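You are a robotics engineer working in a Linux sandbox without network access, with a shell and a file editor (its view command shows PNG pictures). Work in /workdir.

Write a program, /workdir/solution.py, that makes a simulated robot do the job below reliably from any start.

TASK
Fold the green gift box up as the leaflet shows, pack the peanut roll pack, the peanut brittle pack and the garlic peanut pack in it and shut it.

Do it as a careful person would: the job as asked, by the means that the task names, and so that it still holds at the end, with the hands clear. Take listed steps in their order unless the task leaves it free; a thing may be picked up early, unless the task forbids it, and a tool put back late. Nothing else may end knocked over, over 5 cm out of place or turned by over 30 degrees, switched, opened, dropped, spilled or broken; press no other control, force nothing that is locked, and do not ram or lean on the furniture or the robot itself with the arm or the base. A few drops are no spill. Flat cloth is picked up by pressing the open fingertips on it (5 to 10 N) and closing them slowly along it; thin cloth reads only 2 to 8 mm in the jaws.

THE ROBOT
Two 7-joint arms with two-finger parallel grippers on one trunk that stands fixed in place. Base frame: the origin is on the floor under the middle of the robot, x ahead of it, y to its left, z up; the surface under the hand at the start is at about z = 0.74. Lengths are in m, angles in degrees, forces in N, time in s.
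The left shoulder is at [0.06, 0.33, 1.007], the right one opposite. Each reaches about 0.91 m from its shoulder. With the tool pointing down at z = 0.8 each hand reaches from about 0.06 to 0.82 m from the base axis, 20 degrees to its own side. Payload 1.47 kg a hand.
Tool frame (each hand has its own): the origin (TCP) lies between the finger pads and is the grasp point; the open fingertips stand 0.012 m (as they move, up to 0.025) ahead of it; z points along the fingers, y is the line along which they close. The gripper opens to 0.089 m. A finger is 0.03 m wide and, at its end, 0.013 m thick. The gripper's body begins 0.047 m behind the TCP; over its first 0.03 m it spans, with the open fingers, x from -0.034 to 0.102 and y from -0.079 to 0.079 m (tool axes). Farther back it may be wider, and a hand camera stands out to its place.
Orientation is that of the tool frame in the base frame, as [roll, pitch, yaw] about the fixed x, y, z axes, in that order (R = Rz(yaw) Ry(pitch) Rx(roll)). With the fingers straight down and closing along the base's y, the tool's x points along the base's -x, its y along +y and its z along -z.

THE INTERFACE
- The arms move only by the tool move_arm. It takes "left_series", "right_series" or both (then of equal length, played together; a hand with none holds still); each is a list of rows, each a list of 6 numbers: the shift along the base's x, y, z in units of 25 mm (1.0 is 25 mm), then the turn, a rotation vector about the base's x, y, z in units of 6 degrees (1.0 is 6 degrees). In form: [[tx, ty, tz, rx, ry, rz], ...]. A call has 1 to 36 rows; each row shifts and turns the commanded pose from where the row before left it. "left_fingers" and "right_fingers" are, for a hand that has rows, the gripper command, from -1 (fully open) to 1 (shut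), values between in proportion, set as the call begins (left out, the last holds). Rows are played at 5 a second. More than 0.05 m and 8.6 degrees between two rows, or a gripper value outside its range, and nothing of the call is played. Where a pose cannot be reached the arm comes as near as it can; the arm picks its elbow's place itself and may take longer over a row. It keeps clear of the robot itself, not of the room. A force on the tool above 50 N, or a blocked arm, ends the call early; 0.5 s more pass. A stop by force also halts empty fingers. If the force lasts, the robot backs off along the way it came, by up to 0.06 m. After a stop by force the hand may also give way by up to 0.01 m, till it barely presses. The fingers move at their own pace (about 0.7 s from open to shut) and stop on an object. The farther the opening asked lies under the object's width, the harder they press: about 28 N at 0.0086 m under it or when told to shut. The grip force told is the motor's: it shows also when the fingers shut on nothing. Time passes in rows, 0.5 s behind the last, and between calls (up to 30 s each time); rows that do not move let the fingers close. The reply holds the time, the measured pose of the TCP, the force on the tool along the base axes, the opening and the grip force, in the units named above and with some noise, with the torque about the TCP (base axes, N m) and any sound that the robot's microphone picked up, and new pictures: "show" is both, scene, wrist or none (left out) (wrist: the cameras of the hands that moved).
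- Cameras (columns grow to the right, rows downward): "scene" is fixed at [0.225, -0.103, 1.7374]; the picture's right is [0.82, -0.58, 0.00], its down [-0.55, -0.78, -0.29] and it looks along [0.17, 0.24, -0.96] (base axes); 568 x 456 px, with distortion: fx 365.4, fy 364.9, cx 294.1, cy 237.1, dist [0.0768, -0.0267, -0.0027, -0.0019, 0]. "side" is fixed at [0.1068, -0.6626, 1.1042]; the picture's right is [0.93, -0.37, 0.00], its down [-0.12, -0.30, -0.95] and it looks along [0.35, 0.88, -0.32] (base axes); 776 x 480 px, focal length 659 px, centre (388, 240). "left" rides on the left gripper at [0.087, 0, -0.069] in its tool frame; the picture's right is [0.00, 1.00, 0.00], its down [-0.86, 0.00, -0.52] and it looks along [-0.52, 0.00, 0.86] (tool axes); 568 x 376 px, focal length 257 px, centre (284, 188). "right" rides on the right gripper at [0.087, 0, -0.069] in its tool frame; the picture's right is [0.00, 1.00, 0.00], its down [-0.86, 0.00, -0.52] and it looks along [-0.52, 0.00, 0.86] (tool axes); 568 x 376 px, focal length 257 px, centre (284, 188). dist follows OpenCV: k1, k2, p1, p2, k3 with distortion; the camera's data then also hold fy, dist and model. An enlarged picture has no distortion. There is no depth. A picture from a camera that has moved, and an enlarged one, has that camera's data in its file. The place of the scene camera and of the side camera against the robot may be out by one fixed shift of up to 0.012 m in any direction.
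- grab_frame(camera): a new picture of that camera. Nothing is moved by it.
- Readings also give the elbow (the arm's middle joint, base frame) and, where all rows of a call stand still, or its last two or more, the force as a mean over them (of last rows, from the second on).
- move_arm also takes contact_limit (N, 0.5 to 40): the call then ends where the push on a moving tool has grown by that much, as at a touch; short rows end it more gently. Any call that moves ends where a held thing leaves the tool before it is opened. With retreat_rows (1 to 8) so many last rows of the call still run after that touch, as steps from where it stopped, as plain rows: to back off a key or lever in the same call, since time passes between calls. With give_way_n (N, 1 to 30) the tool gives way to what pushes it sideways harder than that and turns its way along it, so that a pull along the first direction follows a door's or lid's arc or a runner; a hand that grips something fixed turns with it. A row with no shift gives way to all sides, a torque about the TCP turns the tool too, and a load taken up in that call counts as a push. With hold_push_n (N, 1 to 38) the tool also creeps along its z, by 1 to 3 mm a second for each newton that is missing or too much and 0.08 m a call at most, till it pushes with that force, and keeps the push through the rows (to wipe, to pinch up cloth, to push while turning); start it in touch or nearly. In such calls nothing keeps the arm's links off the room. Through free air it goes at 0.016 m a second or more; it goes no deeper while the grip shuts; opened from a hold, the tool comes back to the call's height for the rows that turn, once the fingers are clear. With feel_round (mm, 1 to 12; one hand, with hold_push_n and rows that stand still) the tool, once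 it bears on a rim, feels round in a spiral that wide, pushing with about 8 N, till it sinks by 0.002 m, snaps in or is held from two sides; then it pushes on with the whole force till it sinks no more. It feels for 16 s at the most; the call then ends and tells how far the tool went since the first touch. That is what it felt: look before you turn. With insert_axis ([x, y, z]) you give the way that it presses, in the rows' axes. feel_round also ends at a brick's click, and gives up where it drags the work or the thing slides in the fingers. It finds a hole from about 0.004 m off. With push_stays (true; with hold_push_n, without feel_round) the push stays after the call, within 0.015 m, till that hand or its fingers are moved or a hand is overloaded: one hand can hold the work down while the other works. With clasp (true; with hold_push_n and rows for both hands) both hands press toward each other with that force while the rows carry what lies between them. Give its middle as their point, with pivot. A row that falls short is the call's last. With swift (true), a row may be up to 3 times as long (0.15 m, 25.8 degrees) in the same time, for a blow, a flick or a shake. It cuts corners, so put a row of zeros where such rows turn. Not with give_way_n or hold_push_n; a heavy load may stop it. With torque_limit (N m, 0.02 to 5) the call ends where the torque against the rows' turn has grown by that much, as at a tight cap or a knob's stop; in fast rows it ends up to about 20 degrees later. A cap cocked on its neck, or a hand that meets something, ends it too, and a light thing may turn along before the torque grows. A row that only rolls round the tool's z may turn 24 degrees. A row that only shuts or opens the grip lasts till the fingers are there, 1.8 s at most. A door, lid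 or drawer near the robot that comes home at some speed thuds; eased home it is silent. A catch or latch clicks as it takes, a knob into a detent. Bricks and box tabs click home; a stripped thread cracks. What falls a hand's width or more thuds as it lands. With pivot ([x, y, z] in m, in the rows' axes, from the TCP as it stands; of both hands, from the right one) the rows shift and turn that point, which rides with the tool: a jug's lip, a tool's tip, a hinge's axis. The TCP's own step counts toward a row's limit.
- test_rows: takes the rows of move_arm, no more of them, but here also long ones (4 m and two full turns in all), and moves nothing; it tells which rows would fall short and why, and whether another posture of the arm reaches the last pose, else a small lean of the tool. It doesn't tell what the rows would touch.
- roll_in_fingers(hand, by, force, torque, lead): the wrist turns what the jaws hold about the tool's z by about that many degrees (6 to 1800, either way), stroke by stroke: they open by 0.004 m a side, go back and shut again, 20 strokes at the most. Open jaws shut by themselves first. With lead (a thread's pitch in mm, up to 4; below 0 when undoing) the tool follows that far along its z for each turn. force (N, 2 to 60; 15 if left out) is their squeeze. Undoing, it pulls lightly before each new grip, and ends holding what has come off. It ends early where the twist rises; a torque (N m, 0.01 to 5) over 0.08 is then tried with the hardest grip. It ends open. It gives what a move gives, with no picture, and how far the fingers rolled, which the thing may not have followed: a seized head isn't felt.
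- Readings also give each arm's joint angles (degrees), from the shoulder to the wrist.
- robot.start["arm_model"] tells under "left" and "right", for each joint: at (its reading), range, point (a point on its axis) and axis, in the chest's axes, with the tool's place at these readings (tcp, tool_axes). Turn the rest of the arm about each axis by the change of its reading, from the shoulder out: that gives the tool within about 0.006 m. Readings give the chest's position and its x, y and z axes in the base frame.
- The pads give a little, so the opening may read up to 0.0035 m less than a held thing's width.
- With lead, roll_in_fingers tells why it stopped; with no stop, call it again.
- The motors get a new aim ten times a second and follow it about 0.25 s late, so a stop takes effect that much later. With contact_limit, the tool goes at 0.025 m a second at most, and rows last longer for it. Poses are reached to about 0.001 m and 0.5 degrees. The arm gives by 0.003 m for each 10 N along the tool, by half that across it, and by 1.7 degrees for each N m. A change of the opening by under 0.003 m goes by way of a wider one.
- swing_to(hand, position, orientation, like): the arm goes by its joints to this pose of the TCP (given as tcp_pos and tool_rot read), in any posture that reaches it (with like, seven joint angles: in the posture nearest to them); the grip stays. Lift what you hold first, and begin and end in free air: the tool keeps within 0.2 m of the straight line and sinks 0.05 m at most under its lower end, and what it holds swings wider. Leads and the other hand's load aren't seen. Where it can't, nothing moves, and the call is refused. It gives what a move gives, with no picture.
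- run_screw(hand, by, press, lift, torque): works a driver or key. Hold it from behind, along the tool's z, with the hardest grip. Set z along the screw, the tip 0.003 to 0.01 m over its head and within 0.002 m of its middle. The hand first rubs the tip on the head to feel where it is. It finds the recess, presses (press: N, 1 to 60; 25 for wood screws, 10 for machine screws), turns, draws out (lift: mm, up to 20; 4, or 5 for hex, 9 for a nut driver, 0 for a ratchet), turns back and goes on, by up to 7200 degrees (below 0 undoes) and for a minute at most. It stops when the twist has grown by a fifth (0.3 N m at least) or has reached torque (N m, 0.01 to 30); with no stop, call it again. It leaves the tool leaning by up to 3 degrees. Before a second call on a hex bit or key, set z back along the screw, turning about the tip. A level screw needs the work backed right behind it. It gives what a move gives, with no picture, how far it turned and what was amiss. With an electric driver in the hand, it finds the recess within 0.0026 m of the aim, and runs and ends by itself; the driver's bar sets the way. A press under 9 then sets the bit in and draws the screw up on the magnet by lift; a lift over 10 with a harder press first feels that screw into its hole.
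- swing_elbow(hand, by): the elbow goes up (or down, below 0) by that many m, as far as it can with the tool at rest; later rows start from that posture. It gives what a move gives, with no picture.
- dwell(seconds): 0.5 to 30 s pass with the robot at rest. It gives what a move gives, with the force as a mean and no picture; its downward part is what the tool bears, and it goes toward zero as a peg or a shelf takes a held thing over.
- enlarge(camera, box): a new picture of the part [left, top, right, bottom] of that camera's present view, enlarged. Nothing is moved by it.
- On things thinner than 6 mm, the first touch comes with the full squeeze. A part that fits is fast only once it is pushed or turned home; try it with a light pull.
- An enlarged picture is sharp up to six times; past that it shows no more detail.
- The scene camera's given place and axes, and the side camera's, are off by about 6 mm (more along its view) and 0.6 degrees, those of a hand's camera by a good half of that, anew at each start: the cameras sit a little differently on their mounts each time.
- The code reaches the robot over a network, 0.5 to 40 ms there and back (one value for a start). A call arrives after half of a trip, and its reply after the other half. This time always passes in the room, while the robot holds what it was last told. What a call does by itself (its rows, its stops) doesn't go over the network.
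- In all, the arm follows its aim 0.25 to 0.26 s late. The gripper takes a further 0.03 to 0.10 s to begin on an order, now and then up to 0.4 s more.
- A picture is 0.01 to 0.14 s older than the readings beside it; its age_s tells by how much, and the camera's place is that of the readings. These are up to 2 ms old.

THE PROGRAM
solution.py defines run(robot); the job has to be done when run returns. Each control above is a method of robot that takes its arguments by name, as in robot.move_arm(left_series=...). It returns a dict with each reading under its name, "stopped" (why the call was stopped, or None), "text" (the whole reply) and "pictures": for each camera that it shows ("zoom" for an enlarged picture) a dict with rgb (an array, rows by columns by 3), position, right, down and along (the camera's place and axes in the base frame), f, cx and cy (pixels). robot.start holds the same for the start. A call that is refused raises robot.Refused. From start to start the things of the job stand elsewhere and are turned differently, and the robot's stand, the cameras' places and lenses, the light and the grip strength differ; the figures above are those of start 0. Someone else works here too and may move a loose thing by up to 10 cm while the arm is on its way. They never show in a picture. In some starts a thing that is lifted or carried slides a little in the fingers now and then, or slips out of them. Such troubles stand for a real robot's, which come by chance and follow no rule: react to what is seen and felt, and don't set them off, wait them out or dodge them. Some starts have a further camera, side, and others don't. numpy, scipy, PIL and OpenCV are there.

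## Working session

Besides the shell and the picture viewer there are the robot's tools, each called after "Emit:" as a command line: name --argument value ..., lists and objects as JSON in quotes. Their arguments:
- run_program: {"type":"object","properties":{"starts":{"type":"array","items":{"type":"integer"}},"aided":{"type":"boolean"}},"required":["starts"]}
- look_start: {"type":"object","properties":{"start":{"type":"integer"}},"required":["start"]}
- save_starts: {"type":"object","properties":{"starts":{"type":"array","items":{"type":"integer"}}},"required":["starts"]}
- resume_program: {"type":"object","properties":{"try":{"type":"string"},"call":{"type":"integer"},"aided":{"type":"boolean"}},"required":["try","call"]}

Start 0 reads:
clock: 0.0
left_tcp_pos: [0.4913, 0.2093, 0.9788]
left_tool_rot: [180.0, 0.0, -180.0]
left_ft_force: [0.5, -0.4, 0.4]
left_torque: [-0.01, 0.0, -0.03]
left_gripper_width: 0.0887
left_finger_force: 0.0
left_joint angles: [105.3, -33.3, -76.2, 118.1, -33.7, 73.8, -137.8]
left_elbow: [0.1491, 0.4625, 1.2615]
right_tcp_pos: [0.4403, -0.1423, 1.0303]
right_tool_rot: [180.0, 0.0, -180.0]
right_ft_force: [0.3, 0.5, 0.0]
right_torque: [-0.05, 0.0, 0.0]
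right_gripper_width: 0.0886
right_finger_force: 0.1
right_joint angles: [83.4, -17.5, -50.4, 117.4, -13.9, 74.4, -141.9]
right_elbow: [0.0954, -0.3912, 1.2995]
chest position: [-0.0, -0.0, 1.007]
chest axes: [[1.0, -0.0002, 0.0], [0.0002, 1.0, 0.0], [0.0, 0.0, 1.0]]
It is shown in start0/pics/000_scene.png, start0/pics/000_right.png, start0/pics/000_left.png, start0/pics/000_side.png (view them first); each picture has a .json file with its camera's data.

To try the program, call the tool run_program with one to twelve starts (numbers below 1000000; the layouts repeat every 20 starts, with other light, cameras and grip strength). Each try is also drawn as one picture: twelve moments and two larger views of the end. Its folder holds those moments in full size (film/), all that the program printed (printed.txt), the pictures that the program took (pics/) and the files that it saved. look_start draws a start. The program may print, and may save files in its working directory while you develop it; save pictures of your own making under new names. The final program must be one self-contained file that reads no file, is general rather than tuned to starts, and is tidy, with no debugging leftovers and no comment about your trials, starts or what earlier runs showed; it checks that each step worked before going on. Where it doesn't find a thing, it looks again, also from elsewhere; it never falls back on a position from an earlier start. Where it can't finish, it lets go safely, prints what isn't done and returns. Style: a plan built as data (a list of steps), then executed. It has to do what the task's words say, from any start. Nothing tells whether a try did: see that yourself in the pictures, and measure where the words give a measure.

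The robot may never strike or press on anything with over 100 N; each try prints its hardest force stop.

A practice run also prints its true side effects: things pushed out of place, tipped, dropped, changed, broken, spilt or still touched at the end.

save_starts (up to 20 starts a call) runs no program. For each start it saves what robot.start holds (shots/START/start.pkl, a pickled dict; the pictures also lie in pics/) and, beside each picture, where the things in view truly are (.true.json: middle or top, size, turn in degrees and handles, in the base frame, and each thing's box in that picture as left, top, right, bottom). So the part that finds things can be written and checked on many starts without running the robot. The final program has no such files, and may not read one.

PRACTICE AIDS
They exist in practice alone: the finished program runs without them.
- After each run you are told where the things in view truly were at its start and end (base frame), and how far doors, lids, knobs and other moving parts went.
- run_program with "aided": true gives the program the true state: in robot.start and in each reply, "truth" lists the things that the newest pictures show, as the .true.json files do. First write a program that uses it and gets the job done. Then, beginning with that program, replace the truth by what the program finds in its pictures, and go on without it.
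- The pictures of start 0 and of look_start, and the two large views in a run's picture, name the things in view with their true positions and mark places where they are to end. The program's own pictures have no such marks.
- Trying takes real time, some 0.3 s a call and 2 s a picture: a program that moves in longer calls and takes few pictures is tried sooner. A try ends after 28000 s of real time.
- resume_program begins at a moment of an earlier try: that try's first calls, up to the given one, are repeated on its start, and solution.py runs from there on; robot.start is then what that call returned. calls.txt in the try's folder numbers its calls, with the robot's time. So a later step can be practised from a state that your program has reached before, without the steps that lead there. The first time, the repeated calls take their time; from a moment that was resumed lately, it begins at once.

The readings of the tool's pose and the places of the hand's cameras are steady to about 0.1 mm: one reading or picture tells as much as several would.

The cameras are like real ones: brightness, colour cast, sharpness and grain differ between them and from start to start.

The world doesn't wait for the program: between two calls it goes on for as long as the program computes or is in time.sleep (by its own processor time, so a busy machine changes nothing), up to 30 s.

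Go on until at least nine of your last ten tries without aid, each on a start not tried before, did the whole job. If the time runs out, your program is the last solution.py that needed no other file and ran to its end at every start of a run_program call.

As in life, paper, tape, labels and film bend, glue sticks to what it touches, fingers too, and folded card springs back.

```bash
cd /workdir; ls -laR . | head -50; for f in start0/pics/*.json; do echo $f; cat $f; echo; done; nproc; free -g; python3 -c "import numpy, scipy, cv2, PIL; print(numpy.__version__, scipy.__version__, cv2.__version__, PIL.__version__)"
```

```text
.:
total 16
drwxr-xr-x  4 agent agent 4096 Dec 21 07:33 .
drwxr-xr-x 22 root  root  4096 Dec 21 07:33 ..
drwxr-xr-x  2 agent agent 4096 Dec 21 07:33 pics
drwxr-xr-x  3 agent agent 4096 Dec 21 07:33 start0

./pics:
total 8
drwxr-xr-x 2 agent agent 4096 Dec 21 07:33 .
drwxr-xr-x 4 agent agent 4096 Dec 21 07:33 ..

./start0:
total 12
drwxr-xr-x 3 agent agent 4096 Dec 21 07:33 .
drwxr-xr-x 4 agent agent 4096 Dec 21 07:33 ..
drwxr-xr-x 2 agent agent 4096 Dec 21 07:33 pics

./start0/pics:
total 1480
drwxr-xr-x 2 agent agent   4096 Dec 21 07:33 .
drwxr-xr-x 3 agent agent   4096 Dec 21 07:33 ..
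-rw-r--r-- 1 agent agent    190 Jan  1  1970 000_left.json
-rw-r--r-- 1 agent agent 297106 Jan  1  1970 000_left.png
-rw-r--r-- 1 agent agent    197 Jan  1  1970 000_right.json
-rw-r--r-- 1 agent agent 280079 Jan  1  1970 000_right.png
-rw-r--r-- 1 agent agent    277 Jan  1  1970 000_scene.json
-rw-r--r-- 1 agent agent 397098 Jan  1  1970 000_scene.png
-rw-r--r-- 1 agent agent    195 Jan  1  1970 000_side.json
-rw-r--r-- 1 agent agent 509063 Jan  1  1970 000_side.png
start0/pics/000_left.json
{"position": [0.4037, 0.2098, 1.048], "right": [-0.0, 1.0, -0.0001], "down": [0.8565, 0.0001, 0.5163], "along": [0.5163, -0.0, -0.8565], "f": 257.4, "cx": 284.0, "cy": 188.0, "age_s": 0.031}
start0/pics/000_right.json
{"position": [0.3534, -0.1422, 1.0997], "right": [0.0002, 1.0, -0.0005], "down": [0.8565, 0.0001, 0.5162], "along": [0.5162, -0.0005, -0.8565], "f": 257.4, "cx": 284.0, "cy": 188.0, "age_s": 0.046}
start0/pics/000_scene.json
{"position": [0.225, -0.103, 1.7374], "right": [0.8165, -0.5774, 0.0], "down": [-0.5526, -0.7814, -0.2898], "along": [0.1673, 0.2366, -0.9571], "f": 365.4, "cx": 294.1, "cy": 237.1, "fy": 364.9, "dist": [0.0768, -0.0267, -0.0027, -0.0019, 0], "model": "radial", "age_s": 0.095}
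start0/pics/000_side.json
{"position": [0.1068, -0.6626, 1.1042], "right": [0.93, -0.3676, 0.0], "down": [-0.1188, -0.3007, -0.9463], "along": [0.3478, 0.88, -0.3233], "f": 659.4, "cx": 388.0, "cy": 240.0, "age_s": 0.115}
2
               total        used        free      shared  buff/cache   available
Mem:               3           0           3           0           0           3
Swap:              0           0           0
2.3.5 1.16.1 4.12.0 12.3.0
```

View /workdir/start0/pics/000_scene.png

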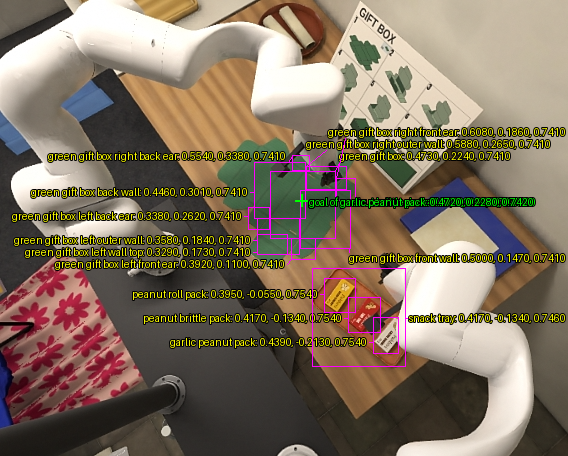

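View /workdir/start0/pics/000_right.png

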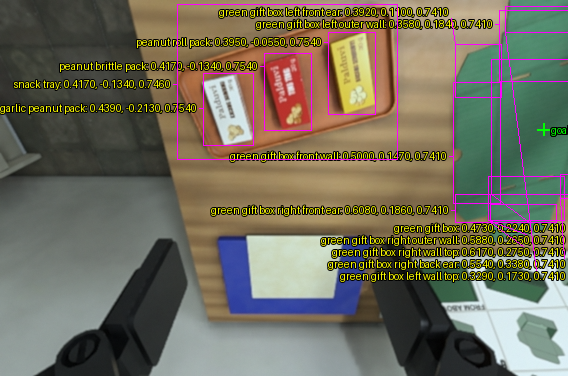

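View /workdir/start0/pics/000_left.png

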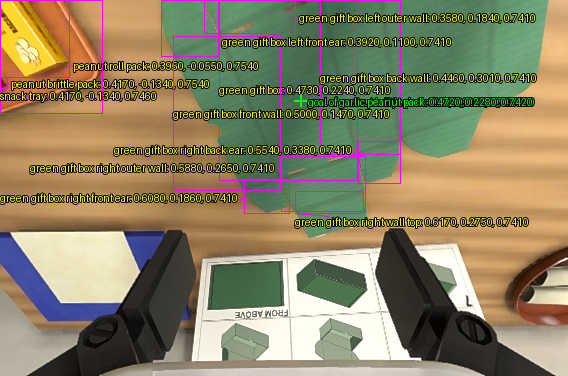

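View /workdir/start0/pics/000_side.png

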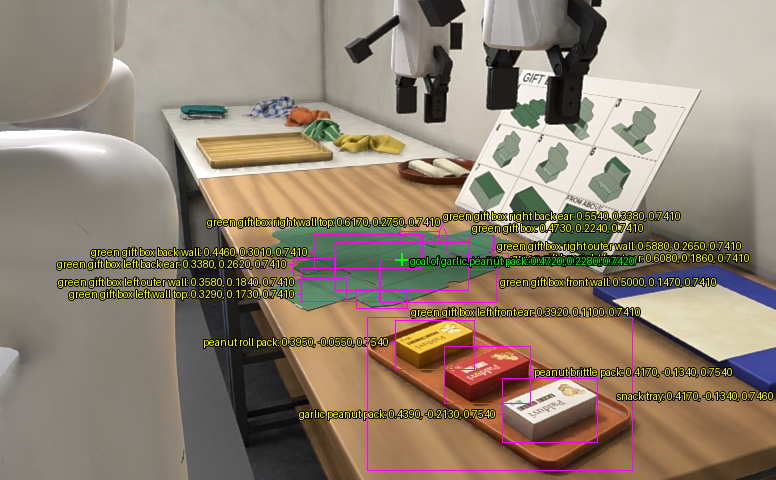

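Emit:
save_starts --starts '[0,1,2,3,4,5,6,7,8,9,10,11,12,13,14,15,16,17,18,19]'

```text
shots/0: start.pkl, pics/000_scene.true.json, pics/000_right.true.json, pics/000_left.true.json, pics/000_side.true.json
shots/1: start.pkl, pics/000_scene.true.json, pics/000_right.true.json, pics/000_left.true.json, pics/000_side.true.json
shots/2: start.pkl, pics/000_scene.true.json, pics/000_right.true.json, pics/000_left.true.json, pics/000_side.true.json
shots/3: start.pkl, pics/000_scene.true.json, pics/000_right.true.json, pics/000_left.true.json, pics/000_side.true.json
shots/4: start.pkl, pics/000_scene.true.json, pics/000_right.true.json, pics/000_left.true.json, pics/000_side.true.json
shots/5: start.pkl, pics/000_scene.true.json, pics/000_right.true.json, pics/000_left.true.json, pics/000_side.true.json
shots/6: start.pkl, pics/000_scene.true.json, pics/000_right.true.json, pics/000_left.true.json, pics/000_side.true.json
shots/7: start.pkl, pics/000_scene.true.json, pics/000_right.true.json, pics/000_left.true.json, pics/000_side.true.json
shots/8: start.pkl, pics/000_scene.true.json, pics/000_right.true.json, pics/000_left.true.json, pics/000_side.true.json
shots/9: start.pkl, pics/000_scene.true.json, pics/000_right.true.json, pics/000_left.true.json, pics/000_side.true.json
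shots/10: start.pkl, pics/000_scene.true.json, pics/000_right.true.json, pics/000_left.true.json, pics/000_side.true.json
shots/11: start.pkl, pics/000_scene.true.json, pics/000_right.true.json, pics/000_left.true.json, pics/000_side.true.json
shots/12: start.pkl, pics/000_scene.true.json, pics/000_right.true.json, pics/000_left.true.json, pics/000_side.true.json
shots/13: start.pkl, pics/000_scene.true.json, pics/000_right.true.json, pics/000_left.true.json, pics/000_side.true.json
shots/14: start.pkl, pics/000_scene.true.json, pics/000_right.true.json, pics/000_left.true.json, pics/000_side.true.json
shots/15: start.pkl, pics/000_scene.true.json, pics/000_right.true.json, pics/000_left.true.json, pics/000_side.true.json
shots/16: start.pkl, pics/000_scene.true.json, pics/000_right.true.json, pics/000_left.true.json, pics/000_side.true.json
shots/17: start.pkl, pics/000_scene.true.json, pics/000_right.true.json, pics/000_left.true.json, pics/000_side.true.json
shots/18: start.pkl, pics/000_scene.true.json, pics/000_right.true.json, pics/000_left.true.json, pics/000_side.true.json
shots/19: start.pkl, pics/000_scene.true.json, pics/000_right.true.json, pics/000_left.true.json, pics/000_side.true.json
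```

```bash
cd /workdir; ls -R shots/0; python3 - <<'E'
import pickle, json
d=pickle.load(open('shots/0/start.pkl','rb'))
for k,v in d.items():
    if k=='pictures':
        for c,p in v.items(): print(c,{a:(b.shape if hasattr(b,'shape') else b) for a,b in p.items()})
    else: print(k,':',v)
for c in ['scene','left','right','side']:
    print(c); 
    t=json.load(open(f'shots/0/pics/000_{c}.true.json'))
    if c=='scene' or c=='side': print(json.dumps(t))
E
```

```text
shots/0:
pics
start.pkl

shots/0/pics:
000_left.json
000_left.png
000_left.true.json
000_right.json
000_right.png
000_right.true.json
000_scene.json
000_scene.png
000_scene.true.json
000_side.json
000_side.png
000_side.true.json
stopped : None
text : clock: 0.0
left_tcp_pos: [0.4913, 0.2093, 0.9788]
left_tool_rot: [180.0, 0.0, -180.0]
left_ft_force: [0.5, -0.4, 0.4]
left_torque: [-0.01, 0.0, -0.03]
left_gripper_width: 0.0887
left_finger_force: 0.0
left_joint angles: [105.3, -33.3, -76.2, 118.1, -33.7, 73.8, -137.8]
left_elbow: [0.1491, 0.4625, 1.2615]
right_tcp_pos: [0.4403, -0.1423, 1.0303]
right_tool_rot: [180.0, 0.0, -180.0]
right_ft_force: [0.3, 0.5, 0.0]
right_torque: [-0.05, 0.0, 0.0]
right_gripper_width: 0.0886
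right_finger_force: 0.1
right_joint angles: [83.4, -17.5, -50.4, 117.4, -13.9, 74.4, -141.9]
right_elbow: [0.0954, -0.3912, 1.2995]
chest position: [-0.0, -0.0, 1.007]
chest axes: [[1.0, -0.0002, 0.0], [0.0002, 1.0, 0.0], [0.0, 0.0, 1.0]]
clock : 0.0
left_tcp_pos : [0.4913, 0.2093, 0.9788]
left_tool_rot : [180.0, 0.0, -180.0]
left_ft_force : [0.5, -0.4, 0.4]
left_torque : [-0.01, 0.0, -0.03]
left_gripper_width : 0.0887
left_finger_force : 0.0
left_joint angles : [105.3, -33.3, -76.2, 118.1, -33.7, 73.8, -137.8]
left_elbow : [0.1491, 0.4625, 1.2615]
right_tcp_pos : [0.4403, -0.1423, 1.0303]
right_tool_rot : [180.0, 0.0, -180.0]
right_ft_force : [0.3, 0.5, 0.0]
right_torque : [-0.05, 0.0, 0.0]
right_gripper_width : 0.0886
right_finger_force : 0.1
right_joint angles : [83.4, -17.5, -50.4, 117.4, -13.9, 74.4, -141.9]
right_elbow : [0.0954, -0.3912, 1.2995]
chest position : [-0.0, -0.0, 1.007]
chest axes : [[1.0, -0.0002, 0.0], [0.0002, 1.0, 0.0], [0.0, 0.0, 1.0]]
scene {'position': (3,), 'right': (3,), 'down': (3,), 'along': (3,), 'f': 365.4, 'cx': 294.1, 'cy': 237.1, 'fy': 364.9, 'dist': (5,), 'model': 'radial', 'age_s': 0.095, 'rgb': (456, 568, 3)}
right {'position': (3,), 'right': (3,), 'down': (3,), 'along': (3,), 'f': 257.4, 'cx': 284.0, 'cy': 188.0, 'age_s': 0.046, 'rgb': (376, 568, 3)}
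left {'position': (3,), 'right': (3,), 'down': (3,), 'along': (3,), 'f': 257.4, 'cx': 284.0, 'cy': 188.0, 'age_s': 0.031, 'rgb': (376, 568, 3)}
side {'position': (3,), 'right': (3,), 'down': (3,), 'along': (3,), 'f': 659.4, 'cx': 388.0, 'cy': 240.0, 'age_s': 0.115, 'rgb': (480, 776, 3)}
arm_model : {'left': {'at': [105.31, -33.27, -76.22, 118.07, -33.68, 73.85, -137.84], 'range': [[-175.0, 175.0], [-116.0, 118.0], [-175.0, 175.0], [-3.0, 181.0], [-175.0, 175.0], [-95.0, 178.0], [-175.0, 175.0]], 'point': [[0.06, 0.33, 0.0], [0.06, 0.33, 0.0], [0.1024, 0.485, 0.245], [0.1489, 0.4615, 0.2518], [0.4349, 0.2605, 0.2185], [0.4349, 0.2605, 0.2185], [0.4912, 0.2094, 0.1216]], 'axis': [[0.0, 0.0, -1.0], [0.9645, -0.2641, 0.0], [-0.1449, -0.5291, -0.8361], [0.4442, 0.7203, -0.5328], [-0.712, 0.6448, 0.2781], [0.6713, 0.7412, 0.0], [-0.0001, 0.0001, 1.0]], 'slides': [False, False, False, False, False, False, False], 'tcp': [0.4912, 0.2094, -0.0282], 'tool_axes': [[-1.0, 0.0001, -0.0001], [0.0001, 1.0, -0.0001], [0.0001, -0.0001, -1.0]]}, 'right': {'at': [83.35, -17.48, -50.38, 117.37, -13.89, 74.44, -141.88], 'range': [[-175.0, 175.0], [-116.0, 118.0], [-175.0, 175.0], [-3.0, 181.0], [-175.0, 175.0], [-95.0, 178.0], [-175.0, 175.0]], 'point': [[0.06, -0.33, 0.0], [0.06, -0.33, 0.0], [0.0498, -0.4174, 0.2795], [0.0937, -0.3904, 0.2895], [0.3807, -0.189, 0.2701], [0.3807, -0.189, 0.2701], [0.4405, -0.1421, 0.1731]], 'axis': [[0.0, 0.0, 1.0], [-0.9933, 0.1157, 0.0], [-0.0348, -0.2984, 0.9538], [-0.5484, 0.8036, 0.2314], [0.758, 0.5945, -0.2683], [-0.6171, 0.7869, 0.0001], [-0.0001, 0.0, -1.0]], 'slides': [False, False, False, False, False, False, False], 'tcp': [0.4404, -0.1421, 0.0233], 'tool_axes': [[-1.0, 0.0003, 0.0001], [0.0003, 1.0, 0.0], [-0.0001, 0.0, -1.0]]}}
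scene
{"time_s": 0.0, "things": [{"name": "green gift box", "centre": [0.473, 0.224, 0.741], "size": [0.186, 0.107, 0.002], "yaw": 19.0, "tilt": 0, "foot_top_z": [0.74, 0.742], "box": [270, 171, 335, 238]}, {"name": "peanut roll pack", "centre": [0.395, -0.055, 0.754], "size": [0.084, 0.04, 0.02], "yaw": -162.0, "tilt": 0, "foot_top_z": [0.744, 0.764], "box": [324, 278, 355, 312]}, {"name": "green gift box inside", "top": [0.472, 0.228, 0.742], "size": [0.147, 0.081], "yaw": 19.0}, {"name": "peanut brittle pack", "centre": [0.417, -0.134, 0.754], "size": [0.084, 0.04, 0.02], "yaw": -165.0, "tilt": 0, "foot_top_z": [0.744, 0.764], "box": [348, 297, 380, 332]}, {"name": "garlic peanut pack", "centre": [0.439, -0.213, 0.754], "size": [0.084, 0.04, 0.02], "yaw": -168.0, "tilt": 0, "foot_top_z": [0.744, 0.764], "box": [373, 317, 398, 353]}, {"name": "green gift box front wall", "centre": [0.5, 0.147, 0.741], "moves": "turns", "axis": [-0.94, -0.33, 0.0], "pivot": [0.491, 0.174, 0.741], "now": 0.0, "shut_open": [90.0, 0.0], "box": [300, 190, 350, 248]}, {"name": "green gift box back wall", "centre": [0.446, 0.301, 0.741], "moves": "turns", "axis": [0.94, 0.33, 0.0], "pivot": [0.455, 0.275, 0.741], "now": -0.0, "shut_open": [90.0, 0.0], "box": [254, 162, 305, 218]}, {"name": "green gift box right outer wall", "centre": [0.588, 0.265, 0.741], "moves": "turns", "axis": [0.33, -0.94, 0.0], "pivot": [0.561, 0.255, 0.741], "now": -0.0, "shut_open": [90.0, 0.0], "box": [306, 166, 346, 189]}, {"name": "green gift box right front ear", "centre": [0.608, 0.186, 0.741], "handles": [[0.623, 0.196, 0.741]], "moves": "turns", "axis": [0.33, -0.94, 0.0], "pivot": [0.586, 0.176, 0.741], "now": -0.0, "shut_open": [90.0, 0.0], "box": [336, 178, 355, 200]}, {"name": "green gift box left outer wall",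 "centre": [0.358, 0.184, 0.741], "moves": "turns", "axis": [-0.33, 0.94, 0.0], "pivot": [0.385, 0.193, 0.741], "now": -0.0, "shut_open": [90.0, 0.0], "box": [257, 218, 299, 254]}, {"name": "green gift box left front ear", "centre": [0.392, 0.11, 0.741], "handles": [[0.374, 0.108, 0.741]], "moves": "turns", "axis": [-0.33, 0.94, 0.0], "pivot": [0.415, 0.116, 0.741], "now": -0.0, "shut_open": [90.0, 0.0], "box": [291, 238, 315, 259]}, {"name": "green gift box right wall top", "centre": [0.617, 0.275, 0.741], "moves": "turns", "axis": [0.33, -0.94, 0.0], "pivot": [0.615, 0.274, 0.741], "now": 0.0, "shut_open": [90.0, 0.0]}, {"name": "green gift box right back ear", "centre": [0.554, 0.338, 0.741], "handles": [[0.572, 0.34, 0.741]], "moves": "turns", "axis": [0.33, -0.94, 0.0], "pivot": [0.531, 0.332, 0.741], "now": 0.0, "shut_open": [90.0, 0.0], "box": [292, 155, 309, 170]}, {"name": "green gift box left back ear", "centre": [0.338, 0.262, 0.741], "handles": [[0.323, 0.252, 0.741]], "moves": "turns", "axis": [-0.33, 0.94, 0.0], "pivot": [0.36, 0.272, 0.741], "now": 0.0, "shut_open": [90.0, 0.0], "box": [248, 207, 269, 229]}, {"name": "snack tray", "centre": [0.417, -0.134, 0.746], "size": [0.13, 0.27, 0.012], "yaw": -164.0, "tilt": 0, "foot_top_z": [0.74, 0.752], "box": [312, 268, 405, 366]}, {"name": "green gift box left wall top", "centre": [0.329, 0.173, 0.741], "moves": "turns", "axis": [-0.33, 0.94, 0.0], "pivot": [0.331, 0.174, 0.741], "now": 0.0, "shut_open": [90.0, 0.0], "box": [257, 234, 287, 254]}]}
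left
right
side
{"time_s": 0.0, "things": [{"name": "green gift box", "centre": [0.473, 0.224, 0.741], "size": [0.186, 0.107, 0.002], "yaw": 19.0, "tilt": 0, "foot_top_z": [0.74, 0.742], "box": [335, 242, 468, 290]}, {"name": "peanut roll pack", "centre": [0.395, -0.055, 0.754], "size": [0.084, 0.04, 0.02], "yaw": -162.0, "tilt": 0, "foot_top_z": [0.744, 0.764], "box": [395, 320, 474, 369]}, {"name": "green gift box inside", "top": [0.472, 0.228, 0.742], "size": [0.147, 0.081], "yaw": 19.0}, {"name": "peanut brittle pack", "centre": [0.417, -0.134, 0.754], "size": [0.084, 0.04, 0.02], "yaw": -165.0, "tilt": 0, "foot_top_z": [0.744, 0.764], "box": [444, 346, 530, 403]}, {"name": "garlic peanut pack", "centre": [0.439, -0.213, 0.754], "size": [0.084, 0.04, 0.02], "yaw": -168.0, "tilt": 0, "foot_top_z": [0.744, 0.764], "box": [502, 378, 597, 442]}, {"name": "green gift box front wall", "centre": [0.5, 0.147, 0.741], "moves": "turns", "axis": [-0.94, -0.33, 0.0], "pivot": [0.491, 0.174, 0.741], "now": 0.0, "shut_open": [90.0, 0.0], "box": [380, 259, 496, 302]}, {"name": "green gift box back wall", "centre": [0.446, 0.301, 0.741], "moves": "turns", "axis": [0.94, 0.33, 0.0], "pivot": [0.455, 0.275, 0.741], "now": -0.0, "shut_open": [90.0, 0.0], "box": [314, 234, 421, 268]}, {"name": "green gift box right outer wall", "centre": [0.588, 0.265, 0.741], "moves": "turns", "axis": [0.33, -0.94, 0.0], "pivot": [0.561, 0.255, 0.741], "now": -0.0, "shut_open": [90.0, 0.0], "box": [423, 235, 493, 259]}, {"name": "green gift box right front ear", "centre": [0.608, 0.186, 0.741], "handles": [[0.623, 0.196, 0.741]], "moves": "turns", "axis": [0.33, -0.94, 0.0], "pivot": [0.586, 0.176, 0.741], "now": -0.0, "shut_open": [90.0, 0.0], "box": [469, 253, 508, 269]}, {"name": "green gift box left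 outer wall", "centre": [0.358, 0.184, 0.741], "moves": "turns", "axis": [-0.33, 0.94, 0.0], "pivot": [0.385, 0.193, 0.741], "now": -0.0, "shut_open": [90.0, 0.0], "box": [301, 268, 379, 301]}, {"name": "green gift box left front ear", "centre": [0.392, 0.11, 0.741], "handles": [[0.374, 0.108, 0.741]], "moves": "turns", "axis": [-0.33, 0.94, 0.0], "pivot": [0.415, 0.116, 0.741], "now": -0.0, "shut_open": [90.0, 0.0], "box": [356, 289, 407, 308]}, {"name": "green gift box right wall top", "centre": [0.617, 0.275, 0.741], "moves": "turns", "axis": [0.33, -0.94, 0.0], "pivot": [0.615, 0.274, 0.741], "now": 0.0, "shut_open": [90.0, 0.0], "box": [447, 235, 494, 251]}, {"name": "green gift box right back ear", "centre": [0.554, 0.338, 0.741], "handles": [[0.572, 0.34, 0.741]], "moves": "turns", "axis": [0.33, -0.94, 0.0], "pivot": [0.531, 0.332, 0.741], "now": 0.0, "shut_open": [90.0, 0.0], "box": [400, 231, 439, 242]}, {"name": "green gift box left back ear", "centre": [0.338, 0.262, 0.741], "handles": [[0.323, 0.252, 0.741]], "moves": "turns", "axis": [-0.33, 0.94, 0.0], "pivot": [0.36, 0.272, 0.741], "now": 0.0, "shut_open": [90.0, 0.0], "box": [293, 258, 334, 275]}, {"name": "snack tray", "centre": [0.417, -0.134, 0.746], "size": [0.13, 0.27, 0.012], "yaw": -164.0, "tilt": 0, "foot_top_z": [0.74, 0.752], "box": [367, 317, 632, 470]}, {"name": "green gift box left wall top", "centre": [0.329, 0.173, 0.741], "moves": "turns", "axis": [-0.33, 0.94, 0.0], "pivot": [0.331, 0.174, 0.741], "now": 0.0, "shut_open": [90.0, 0.0], "box": [301, 278, 346, 301]}]}
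```

```bash
cd /workdir; mkdir -p v; python3 - <<'E'
import pickle, json, numpy as np
from PIL import Image
ims=[];ims2=[]
for s in range(20):
    d=pickle.load(open(f'shots/{s}/start.pkl','rb'))
    T={}
    for c in d['pictures']:
        for t in json.load(open(f'shots/{s}/pics/000_{c}.true.json'))['things']: T[t['name']]=t
    print(s,list(d['pictures']),[p['rgb'].shape[:2] for p in d['pictures'].values()], d['left_tcp_pos'],d['right_tcp_pos'],d['chest position'])
    for n in ['green gift box','green gift box inside','snack tray','peanut roll pack','peanut brittle pack','garlic peanut pack']:
        if n in T: print('   ',n,T[n].get('centre',T[n].get('top')),T[n]['size'],T[n]['yaw'])
    print('   ',[n.replace('green gift box ','') for n in T if n.startswith('green gift box ') ])
    ims.append(Image.fromarray(d['pictures']['scene']['rgb']).resize((568,456)))
for k in range(2):
    W=Image.new('RGB',(568*4,456*3))
    for i,im in enumerate(ims[k*12:(k+1)*12]): W.paste(im,((i%4)*568,(i//4)*456))
    W.save(f'v/scenes{k}.png')
E
```

```text
0 ['scene', 'right', 'left', 'side'] [(456, 568), (376, 568), (376, 568), (480, 776)] [0.4913, 0.2093, 0.9788] [0.4403, -0.1423, 1.0303] [-0.0, -0.0, 1.007]
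    green gift box [0.473, 0.224, 0.741] [0.186, 0.107, 0.002] 19.0
    green gift box inside [0.472, 0.228, 0.742] [0.147, 0.081] 19.0
    snack tray [0.417, -0.134, 0.746] [0.13, 0.27, 0.012] -164.0
    peanut roll pack [0.395, -0.055, 0.754] [0.084, 0.04, 0.02] -162.0
    peanut brittle pack [0.417, -0.134, 0.754] [0.084, 0.04, 0.02] -165.0
    garlic peanut pack [0.439, -0.213, 0.754] [0.084, 0.04, 0.02] -168.0
    ['inside', 'front wall', 'back wall', 'right outer wall', 'right front ear', 'left outer wall', 'left front ear', 'right wall top', 'right back ear', 'left back ear', 'left wall top']
1 ['scene', 'right', 'left', 'side'] [(456, 568), (376, 568), (376, 568), (480, 776)] [0.4352, 0.1572, 1.0656] [0.4226, -0.1888, 1.0357] [-0.0001, 0.0001, 1.007]
    green gift box [0.328, 0.211, 0.741] [0.186, 0.107, 0.002] -109.0
    green gift box inside [0.332, 0.21, 0.742] [0.147, 0.081] -109.0
    snack tray [0.381, -0.184, 0.746] [0.13, 0.27, 0.012] -23.0
    peanut roll pack [0.349, -0.26, 0.754] [0.084, 0.04, 0.02] -21.0
    peanut brittle pack [0.381, -0.184, 0.754] [0.084, 0.04, 0.02] -24.0
    garlic peanut pack [0.414, -0.109, 0.754] [0.084, 0.04, 0.02] -27.0
    ['inside', 'back wall', 'lid', 'right lid wing', 'right back ear', 'tuck flap', 'left lid wing', 'left back ear', 'right outer wall', 'right wall top', 'left outer wall']
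2 ['scene', 'right', 'left', 'side'] [(456, 568), (376, 568), (376, 568), (480, 776)] [0.3949, 0.2417, 1.083] [0.451, -0.1039, 0.9954] [-0.0001, 0.0001, 1.0072]
    green gift box [0.407, 0.302, 0.741] [0.186, 0.107, 0.002] -94.0
    green gift box inside [0.411, 0.302, 0.742] [0.147, 0.081] -94.0
    snack tray [0.492, -0.099, 0.746] [0.13, 0.27, 0.012] 134.0
    peanut roll pack [0.55, -0.041, 0.754] [0.084, 0.04, 0.02] 136.0
    peanut brittle pack [0.492, -0.099, 0.754] [0.084, 0.04, 0.02] 133.0
    garlic peanut pack [0.433, -0.156, 0.754] [0.084, 0.04, 0.02] 130.0
    ['inside', 'right inner wall', 'right outer wall', 'right front ear', 'right wall top', 'front wall', 'right back ear', 'back wall', 'right lid wing', 'lid']
3 ['scene', 'right', 'left', 'side'] [(456, 568), (376, 568), (376, 568), (480, 776)] [0.4376, 0.1506, 1.0418] [0.3967, -0.2381, 1.0455] [0.0, 0.0001, 1.007]
    green gift box [0.397, 0.196, 0.741] [0.186, 0.107, 0.002] -76.0
    green gift box inside [0.401, 0.197, 0.742] [0.147, 0.081] -76.0
    snack tray [0.411, -0.233, 0.746] [0.13, 0.27, 0.012] 50.0
    peanut roll pack [0.473, -0.286, 0.754] [0.084, 0.04, 0.02] 52.0
    peanut brittle pack [0.411, -0.233, 0.754] [0.084, 0.04, 0.02] 49.0
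    garlic peanut pack [0.348, -0.179, 0.754] [0.084, 0.04, 0.02] 46.0
    ['inside', 'right outer wall', 'back wall', 'right back ear', 'right wall top', 'front wall', 'right front ear', 'right inner wall', 'lid', 'right lid wing', 'left back ear']
4 ['scene', 'right', 'left', 'side'] [(456, 568), (376, 568), (376, 568), (480, 776)] [0.4533, 0.0939, 0.9922] [0.4092, -0.216, 1.0635] [0.0001, -0.0, 1.007]
    green gift box [0.463, 0.094, 0.741] [0.186, 0.107, 0.002] -110.0
    green gift box inside [0.467, 0.092, 0.742] [0.147, 0.081] -110.0
    peanut roll pack [0.532, -0.246, 0.754] [0.084, 0.04, 0.02] 95.0
    peanut brittle pack [0.45, -0.25, 0.754] [0.084, 0.04, 0.02] 92.0
    garlic peanut pack [0.368, -0.255, 0.754] [0.084, 0.04, 0.02] 89.0
    ['inside', 'front wall', 'back wall', 'right outer wall', 'left outer wall', 'right front ear', 'left front ear', 'right back ear', 'left back ear', 'right wall top', 'left wall top', 'lid']
5 ['scene', 'right', 'left', 'side'] [(456, 568), (376, 568), (376, 568), (480, 776)] [0.4413, 0.1394, 1.0423] [0.3878, -0.2524, 1.0694] [0.0001, -0.0001, 1.0072]
    green gift box [0.468, 0.118, 0.741] [0.186, 0.107, 0.002] -73.0
    green gift box inside [0.472, 0.119, 0.742] [0.147, 0.081] -73.0
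    snack tray [0.491, -0.294, 0.746] [0.13, 0.27, 0.012] -24.0
    peanut roll pack [0.457, -0.369, 0.754] [0.084, 0.04, 0.02] -22.0
    peanut brittle pack [0.491, -0.294, 0.754] [0.084, 0.04, 0.02] -25.0
    garlic peanut pack [0.524, -0.219, 0.754] [0.084, 0.04, 0.02] -28.0
    ['inside', 'front wall', 'left outer wall', 'back wall', 'left front ear', 'left wall top', 'left back ear', 'right outer wall', 'right front ear', 'left inner wall', 'right back ear']
6 ['scene', 'right', 'left', 'side'] [(456, 568), (376, 568), (376, 568), (480, 776)] [0.4951, 0.1995, 0.9824] [0.41, -0.2149, 1.0304] [-0.0, 0.0001, 1.0069]
    green gift box [0.429, 0.165, 0.741] [0.186, 0.107, 0.002] -49.0
    green gift box inside [0.432, 0.167, 0.742] [0.147, 0.081] -49.0
    snack tray [0.415, -0.179, 0.746] [0.13, 0.27, 0.012] -150.0
    peanut roll pack [0.375, -0.108, 0.754] [0.084, 0.04, 0.02] -148.0
    peanut brittle pack [0.415, -0.179, 0.754] [0.084, 0.04, 0.02] -151.0
    garlic peanut pack [0.456, -0.25, 0.754] [0.084, 0.04, 0.02] -154.0
    ['inside', 'back wall', 'lid', 'right back ear', 'right outer wall', 'right lid wing', 'left back ear', 'left lid wing', 'right wall top', 'front wall', 'left outer wall']
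7 ['scene', 'right', 'left', 'side'] [(456, 568), (376, 568), (376, 568), (480, 776)] [0.4163, 0.202, 1.0437] [0.4947, -0.2126, 0.9948] [0.0001, -0.0, 1.0071]
    green gift box [0.406, 0.18, 0.741] [0.186, 0.107, 0.002] -23.0
    green gift box inside [0.407, 0.183, 0.742] [0.147, 0.081] -23.0
    snack tray [0.405, -0.175, 0.746] [0.13, 0.27, 0.012] -44.0
    peanut roll pack [0.347, -0.233, 0.754] [0.084, 0.04, 0.02] -42.0
    peanut brittle pack [0.405, -0.175, 0.754] [0.084, 0.04, 0.02] -45.0
    garlic peanut pack [0.462, -0.116, 0.754] [0.084, 0.04, 0.02] -48.0
    ['inside', 'back wall', 'front wall', 'right outer wall', 'right back ear', 'left outer wall', 'left back ear', 'lid', 'right wall top', 'right front ear']
8 ['scene', 'right', 'left', 'side'] [(456, 568), (376, 568), (376, 568), (480, 776)] [0.4385, 0.1477, 1.0381] [0.4606, -0.313, 1.0494] [0.0, -0.0, 1.007]
    green gift box [0.563, 0.14, 0.741] [0.186, 0.107, 0.002] -26.0
    green gift box inside [0.564, 0.144, 0.742] [0.147, 0.081] -26.0
    snack tray [0.569, -0.32, 0.746] [0.13, 0.27, 0.012] 150.0
    peanut roll pack [0.61, -0.249, 0.754] [0.084, 0.04, 0.02] 152.0
    peanut brittle pack [0.569, -0.32, 0.754] [0.084, 0.04, 0.02] 149.0
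    garlic peanut pack [0.527, -0.391, 0.754] [0.084, 0.04, 0.02] 146.0
    ['inside', 'left front ear', 'left outer wall', 'left wall top', 'left inner wall', 'front wall', 'left back ear', 'back wall', 'left lid wing', 'right front ear', 'lid']
9 ['scene', 'right', 'left', 'side'] [(456, 568), (376, 568), (376, 568), (480, 776)] [0.4543, 0.088, 0.9733] [0.4646, -0.3104, 1.0471] [0.0, 0.0, 1.0072]
    green gift box [0.54, 0.117, 0.741] [0.186, 0.107, 0.002] -52.0
    green gift box inside [0.543, 0.12, 0.742] [0.147, 0.081] -52.0
    peanut roll pack [0.665, -0.211, 0.754] [0.084, 0.04, 0.02] -173.0
    peanut brittle pack [0.672, -0.293, 0.754] [0.084, 0.04, 0.02] -176.0
    garlic peanut pack [0.678, -0.374, 0.754] [0.084, 0.04, 0.02] -179.0
    ['inside', 'front wall', 'left front ear', 'left outer wall', 'right front ear', 'left wall top', 'back wall', 'right outer wall', 'left inner wall', 'left back ear', 'right wall top', 'right back ear']
10 ['scene', 'right', 'left', 'side'] [(456, 568), (376, 568), (376, 568), (480, 776)] [0.4297, 0.1722, 1.0334] [0.3997, -0.2333, 1.0445] [-0.0002, 0.0001, 1.0068]
    green gift box [0.4, 0.122, 0.741] [0.186, 0.107, 0.002] -27.0
    green gift box inside [0.402, 0.126, 0.742] [0.147, 0.081] -27.0
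    snack tray [0.452, -0.219, 0.746] [0.13, 0.27, 0.012] -127.0
    peanut roll pack [0.387, -0.169, 0.754] [0.084, 0.04, 0.02] -125.0
    peanut brittle pack [0.452, -0.219, 0.754] [0.084, 0.04, 0.02] -128.0
    garlic peanut pack [0.517, -0.269, 0.754] [0.084, 0.04, 0.02] -131.0
    ['inside', 'back wall', 'lid', 'right back ear', 'left back ear', 'right outer wall', 'left outer wall', 'front wall', 'right lid wing', 'left lid wing', 'right wall top']
11 ['scene', 'right', 'left', 'side'] [(456, 568), (376, 568), (376, 568), (480, 776)] [0.4577, 0.0687, 1.0418] [0.4786, -0.446, 0.9723] [0.0001, 0.0002, 1.007]
    green gift box [0.377, 0.042, 0.741] [0.186, 0.107, 0.002] -56.0
    green gift box inside [0.38, 0.044, 0.742] [0.147, 0.081] -56.0
    snack tray [0.5, -0.286, 0.746] [0.13, 0.27, 0.012] 100.0
    peanut roll pack [0.581, -0.271, 0.754] [0.084, 0.04, 0.02] 102.0
    peanut brittle pack [0.5, -0.286, 0.754] [0.084, 0.04, 0.02] 99.0
    garlic peanut pack [0.42, -0.301, 0.754] [0.084, 0.04, 0.02] 96.0
    ['inside', 'back wall', 'lid', 'right back ear', 'right lid wing', 'right outer wall', 'left back ear', 'left lid wing', 'right wall top', 'tuck flap', 'front wall']
12 ['scene', 'right', 'left', 'side'] [(456, 568), (376, 568), (376, 568), (480, 776)] [0.4265, 0.1797, 1.0494] [0.5728, -0.2576, 1.0025] [0.0, -0.0, 1.0069]
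    green gift box [0.438, 0.211, 0.741] [0.186, 0.107, 0.002] 27.0
    green gift box inside [0.436, 0.214, 0.742] [0.147, 0.081] 27.0
    snack tray [0.445, -0.172, 0.746] [0.13, 0.27, 0.012] 127.0
    peanut roll pack [0.51, -0.123, 0.754] [0.084, 0.04, 0.02] 129.0
    peanut brittle pack [0.445, -0.172, 0.754] [0.084, 0.04, 0.02] 126.0
    garlic peanut pack [0.38, -0.222, 0.754] [0.084, 0.04, 0.02] 123.0
    ['inside', 'front wall', 'left outer wall', 'left front ear', 'back wall', 'left wall top', 'left back ear', 'right outer wall', 'right front ear']
13 ['scene', 'right', 'left', 'side'] [(456, 568), (376, 568), (376, 568), (480, 776)] [0.4586, 0.061, 0.9762] [0.2374, -0.689, 0.9817] [0.0001, -0.0, 1.007]
    green gift box [0.382, -0.005, 0.741] [0.186, 0.107, 0.002] -121.0
    green gift box inside [0.385, -0.007, 0.742] [0.147, 0.081] -121.0
    peanut roll pack [0.512, -0.275, 0.755] [0.084, 0.04, 0.02] 113.0
    peanut brittle pack [0.435, -0.304, 0.755] [0.084, 0.04, 0.02] 110.0
    garlic peanut pack [0.358, -0.333, 0.755] [0.084, 0.04, 0.02] 107.0
    ['inside', 'left outer wall', 'left back ear', 'left wall top', 'left inner wall', 'back wall', 'left front ear', 'left lid wing', 'front wall', 'lid', 'right back ear', 'right outer wall']
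14 ['scene', 'right', 'left', 'side'] [(456, 568), (376, 568), (376, 568), (480, 776)] [0.4326, 0.3307, 1.0165] [0.5093, -0.097, 0.9932] [0.0001, -0.0, 1.0071]
    green gift box [0.393, 0.303, 0.741] [0.186, 0.107, 0.002] -46.0
    green gift box inside [0.396, 0.305, 0.742] [0.147, 0.081] -46.0
    snack tray [0.427, -0.14, 0.746] [0.13, 0.27, 0.012] -28.0
    peanut roll pack [0.389, -0.213, 0.754] [0.084, 0.04, 0.02] -26.0
    peanut brittle pack [0.427, -0.14, 0.754] [0.084, 0.04, 0.02] -29.0
    garlic peanut pack [0.466, -0.068, 0.754] [0.084, 0.04, 0.02] -32.0
    ['inside', 'back wall', 'right back ear', 'lid', 'right outer wall', 'left back ear', 'front wall', 'left outer wall', 'right lid wing', 'right wall top', 'left lid wing']
15 ['scene', 'right', 'left', 'side'] [(456, 568), (376, 568), (376, 568), (480, 776)] [0.4574, 0.0706, 1.0434] [0.4327, -0.3128, 1.027] [-0.0, 0.0001, 1.0069]
    green gift box [0.422, 0.135, 0.741] [0.186, 0.107, 0.002] -35.0
    green gift box inside [0.424, 0.138, 0.742] [0.147, 0.081] -35.0
    snack tray [0.492, -0.325, 0.746] [0.13, 0.27, 0.012] 120.0
    peanut roll pack [0.562, -0.283, 0.754] [0.084, 0.04, 0.02] 122.0
    peanut brittle pack [0.492, -0.325, 0.754] [0.084, 0.04, 0.02] 119.0
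    garlic peanut pack [0.421, -0.366, 0.754] [0.084, 0.04, 0.02] 116.0
    ['inside', 'right outer wall', 'right front ear', 'front wall', 'right wall top', 'right inner wall', 'right back ear', 'back wall', 'left front ear', 'left outer wall', 'right lid wing']
16 ['scene', 'right', 'left', 'side'] [(456, 568), (376, 568), (376, 568), (480, 776)] [0.4597, 0.0545, 0.9911] [0.275, -0.6679, 0.9906] [-0.0001, -0.0, 1.0072]
    green gift box [0.371, 0.064, 0.741] [0.186, 0.107, 0.002] -79.0
    green gift box inside [0.375, 0.065, 0.742] [0.147, 0.081] -79.0
    peanut roll pack [0.399, -0.278, 0.754] [0.084, 0.04, 0.02] -94.0
    peanut brittle pack [0.48, -0.286, 0.754] [0.084, 0.04, 0.02] -97.0
    garlic peanut pack [0.562, -0.295, 0.754] [0.084, 0.04, 0.02] -100.0
    ['inside', 'back wall', 'lid', 'right back ear', 'right lid wing', 'right outer wall', 'left back ear', 'right wall top', 'left lid wing', 'tuck flap', 'front wall', 'left outer wall']
17 ['scene', 'right', 'left', 'side'] [(456, 568), (376, 568), (376, 568), (480, 776)] [0.4352, 0.3094, 1.0409] [0.3905, -0.0284, 1.0633] [0.0001, -0.0, 1.0071]
    green gift box [0.363, 0.29, 0.741] [0.186, 0.107, 0.002] -78.0
    green gift box inside [0.367, 0.291, 0.742] [0.147, 0.081] -78.0
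    snack tray [0.463, -0.079, 0.746] [0.13, 0.27, 0.012] -5.0
    peanut roll pack [0.455, -0.16, 0.754] [0.084, 0.04, 0.02] -3.0
    peanut brittle pack [0.463, -0.079, 0.754] [0.084, 0.04, 0.02] -6.0
    garlic peanut pack [0.471, 0.003, 0.754] [0.084, 0.04, 0.02] -9.0
    ['inside', 'back wall', 'lid', 'left back ear', 'right back ear', 'left lid wing', 'left outer wall', 'right lid wing', 'right outer wall', 'front wall', 'tuck flap']
18 ['scene', 'right', 'left', 'side'] [(456, 568), (376, 568), (376, 568), (480, 776)] [0.4322, 0.1655, 1.0172] [0.3619, -0.1493, 1.0825] [0.0, -0.0002, 1.0069]
    green gift box [0.442, 0.178, 0.741] [0.186, 0.107, 0.002] -114.0
    green gift box inside [0.446, 0.177, 0.742] [0.147, 0.081] -114.0
    peanut roll pack [0.439, -0.123, 0.754] [0.084, 0.04, 0.02] -101.0
    peanut brittle pack [0.519, -0.142, 0.754] [0.084, 0.04, 0.02] -104.0
    garlic peanut pack [0.599, -0.161, 0.754] [0.084, 0.04, 0.02] -107.0
    ['inside', 'front wall', 'back wall', 'right outer wall', 'right front ear', 'right back ear', 'right wall top', 'left outer wall', 'left front ear', 'left back ear', 'right inner wall', 'lid']
19 ['scene', 'right', 'left', 'side'] [(456, 568), (376, 568), (376, 568), (480, 776)] [0.481, 0.3171, 1.0045] [0.441, -0.1403, 1.0426] [-0.0001, -0.0002, 1.007]
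    green gift box [0.452, 0.217, 0.741] [0.186, 0.107, 0.002] -35.0
    green gift box inside [0.454, 0.22, 0.742] [0.147, 0.081] -35.0
    snack tray [0.476, -0.105, 0.746] [0.13, 0.27, 0.012] -19.0
    peanut roll pack [0.449, -0.182, 0.754] [0.084, 0.04, 0.02] -17.0
    peanut brittle pack [0.476, -0.105, 0.754] [0.084, 0.04, 0.02] -20.0
    garlic peanut pack [0.502, -0.027, 0.754] [0.084, 0.04, 0.02] -23.0
    ['inside', 'back wall', 'lid', 'left back ear', 'left lid wing', 'left outer wall', 'tuck flap', 'right back ear', 'right lid wing', 'left wall top', 'left inner wall']
```

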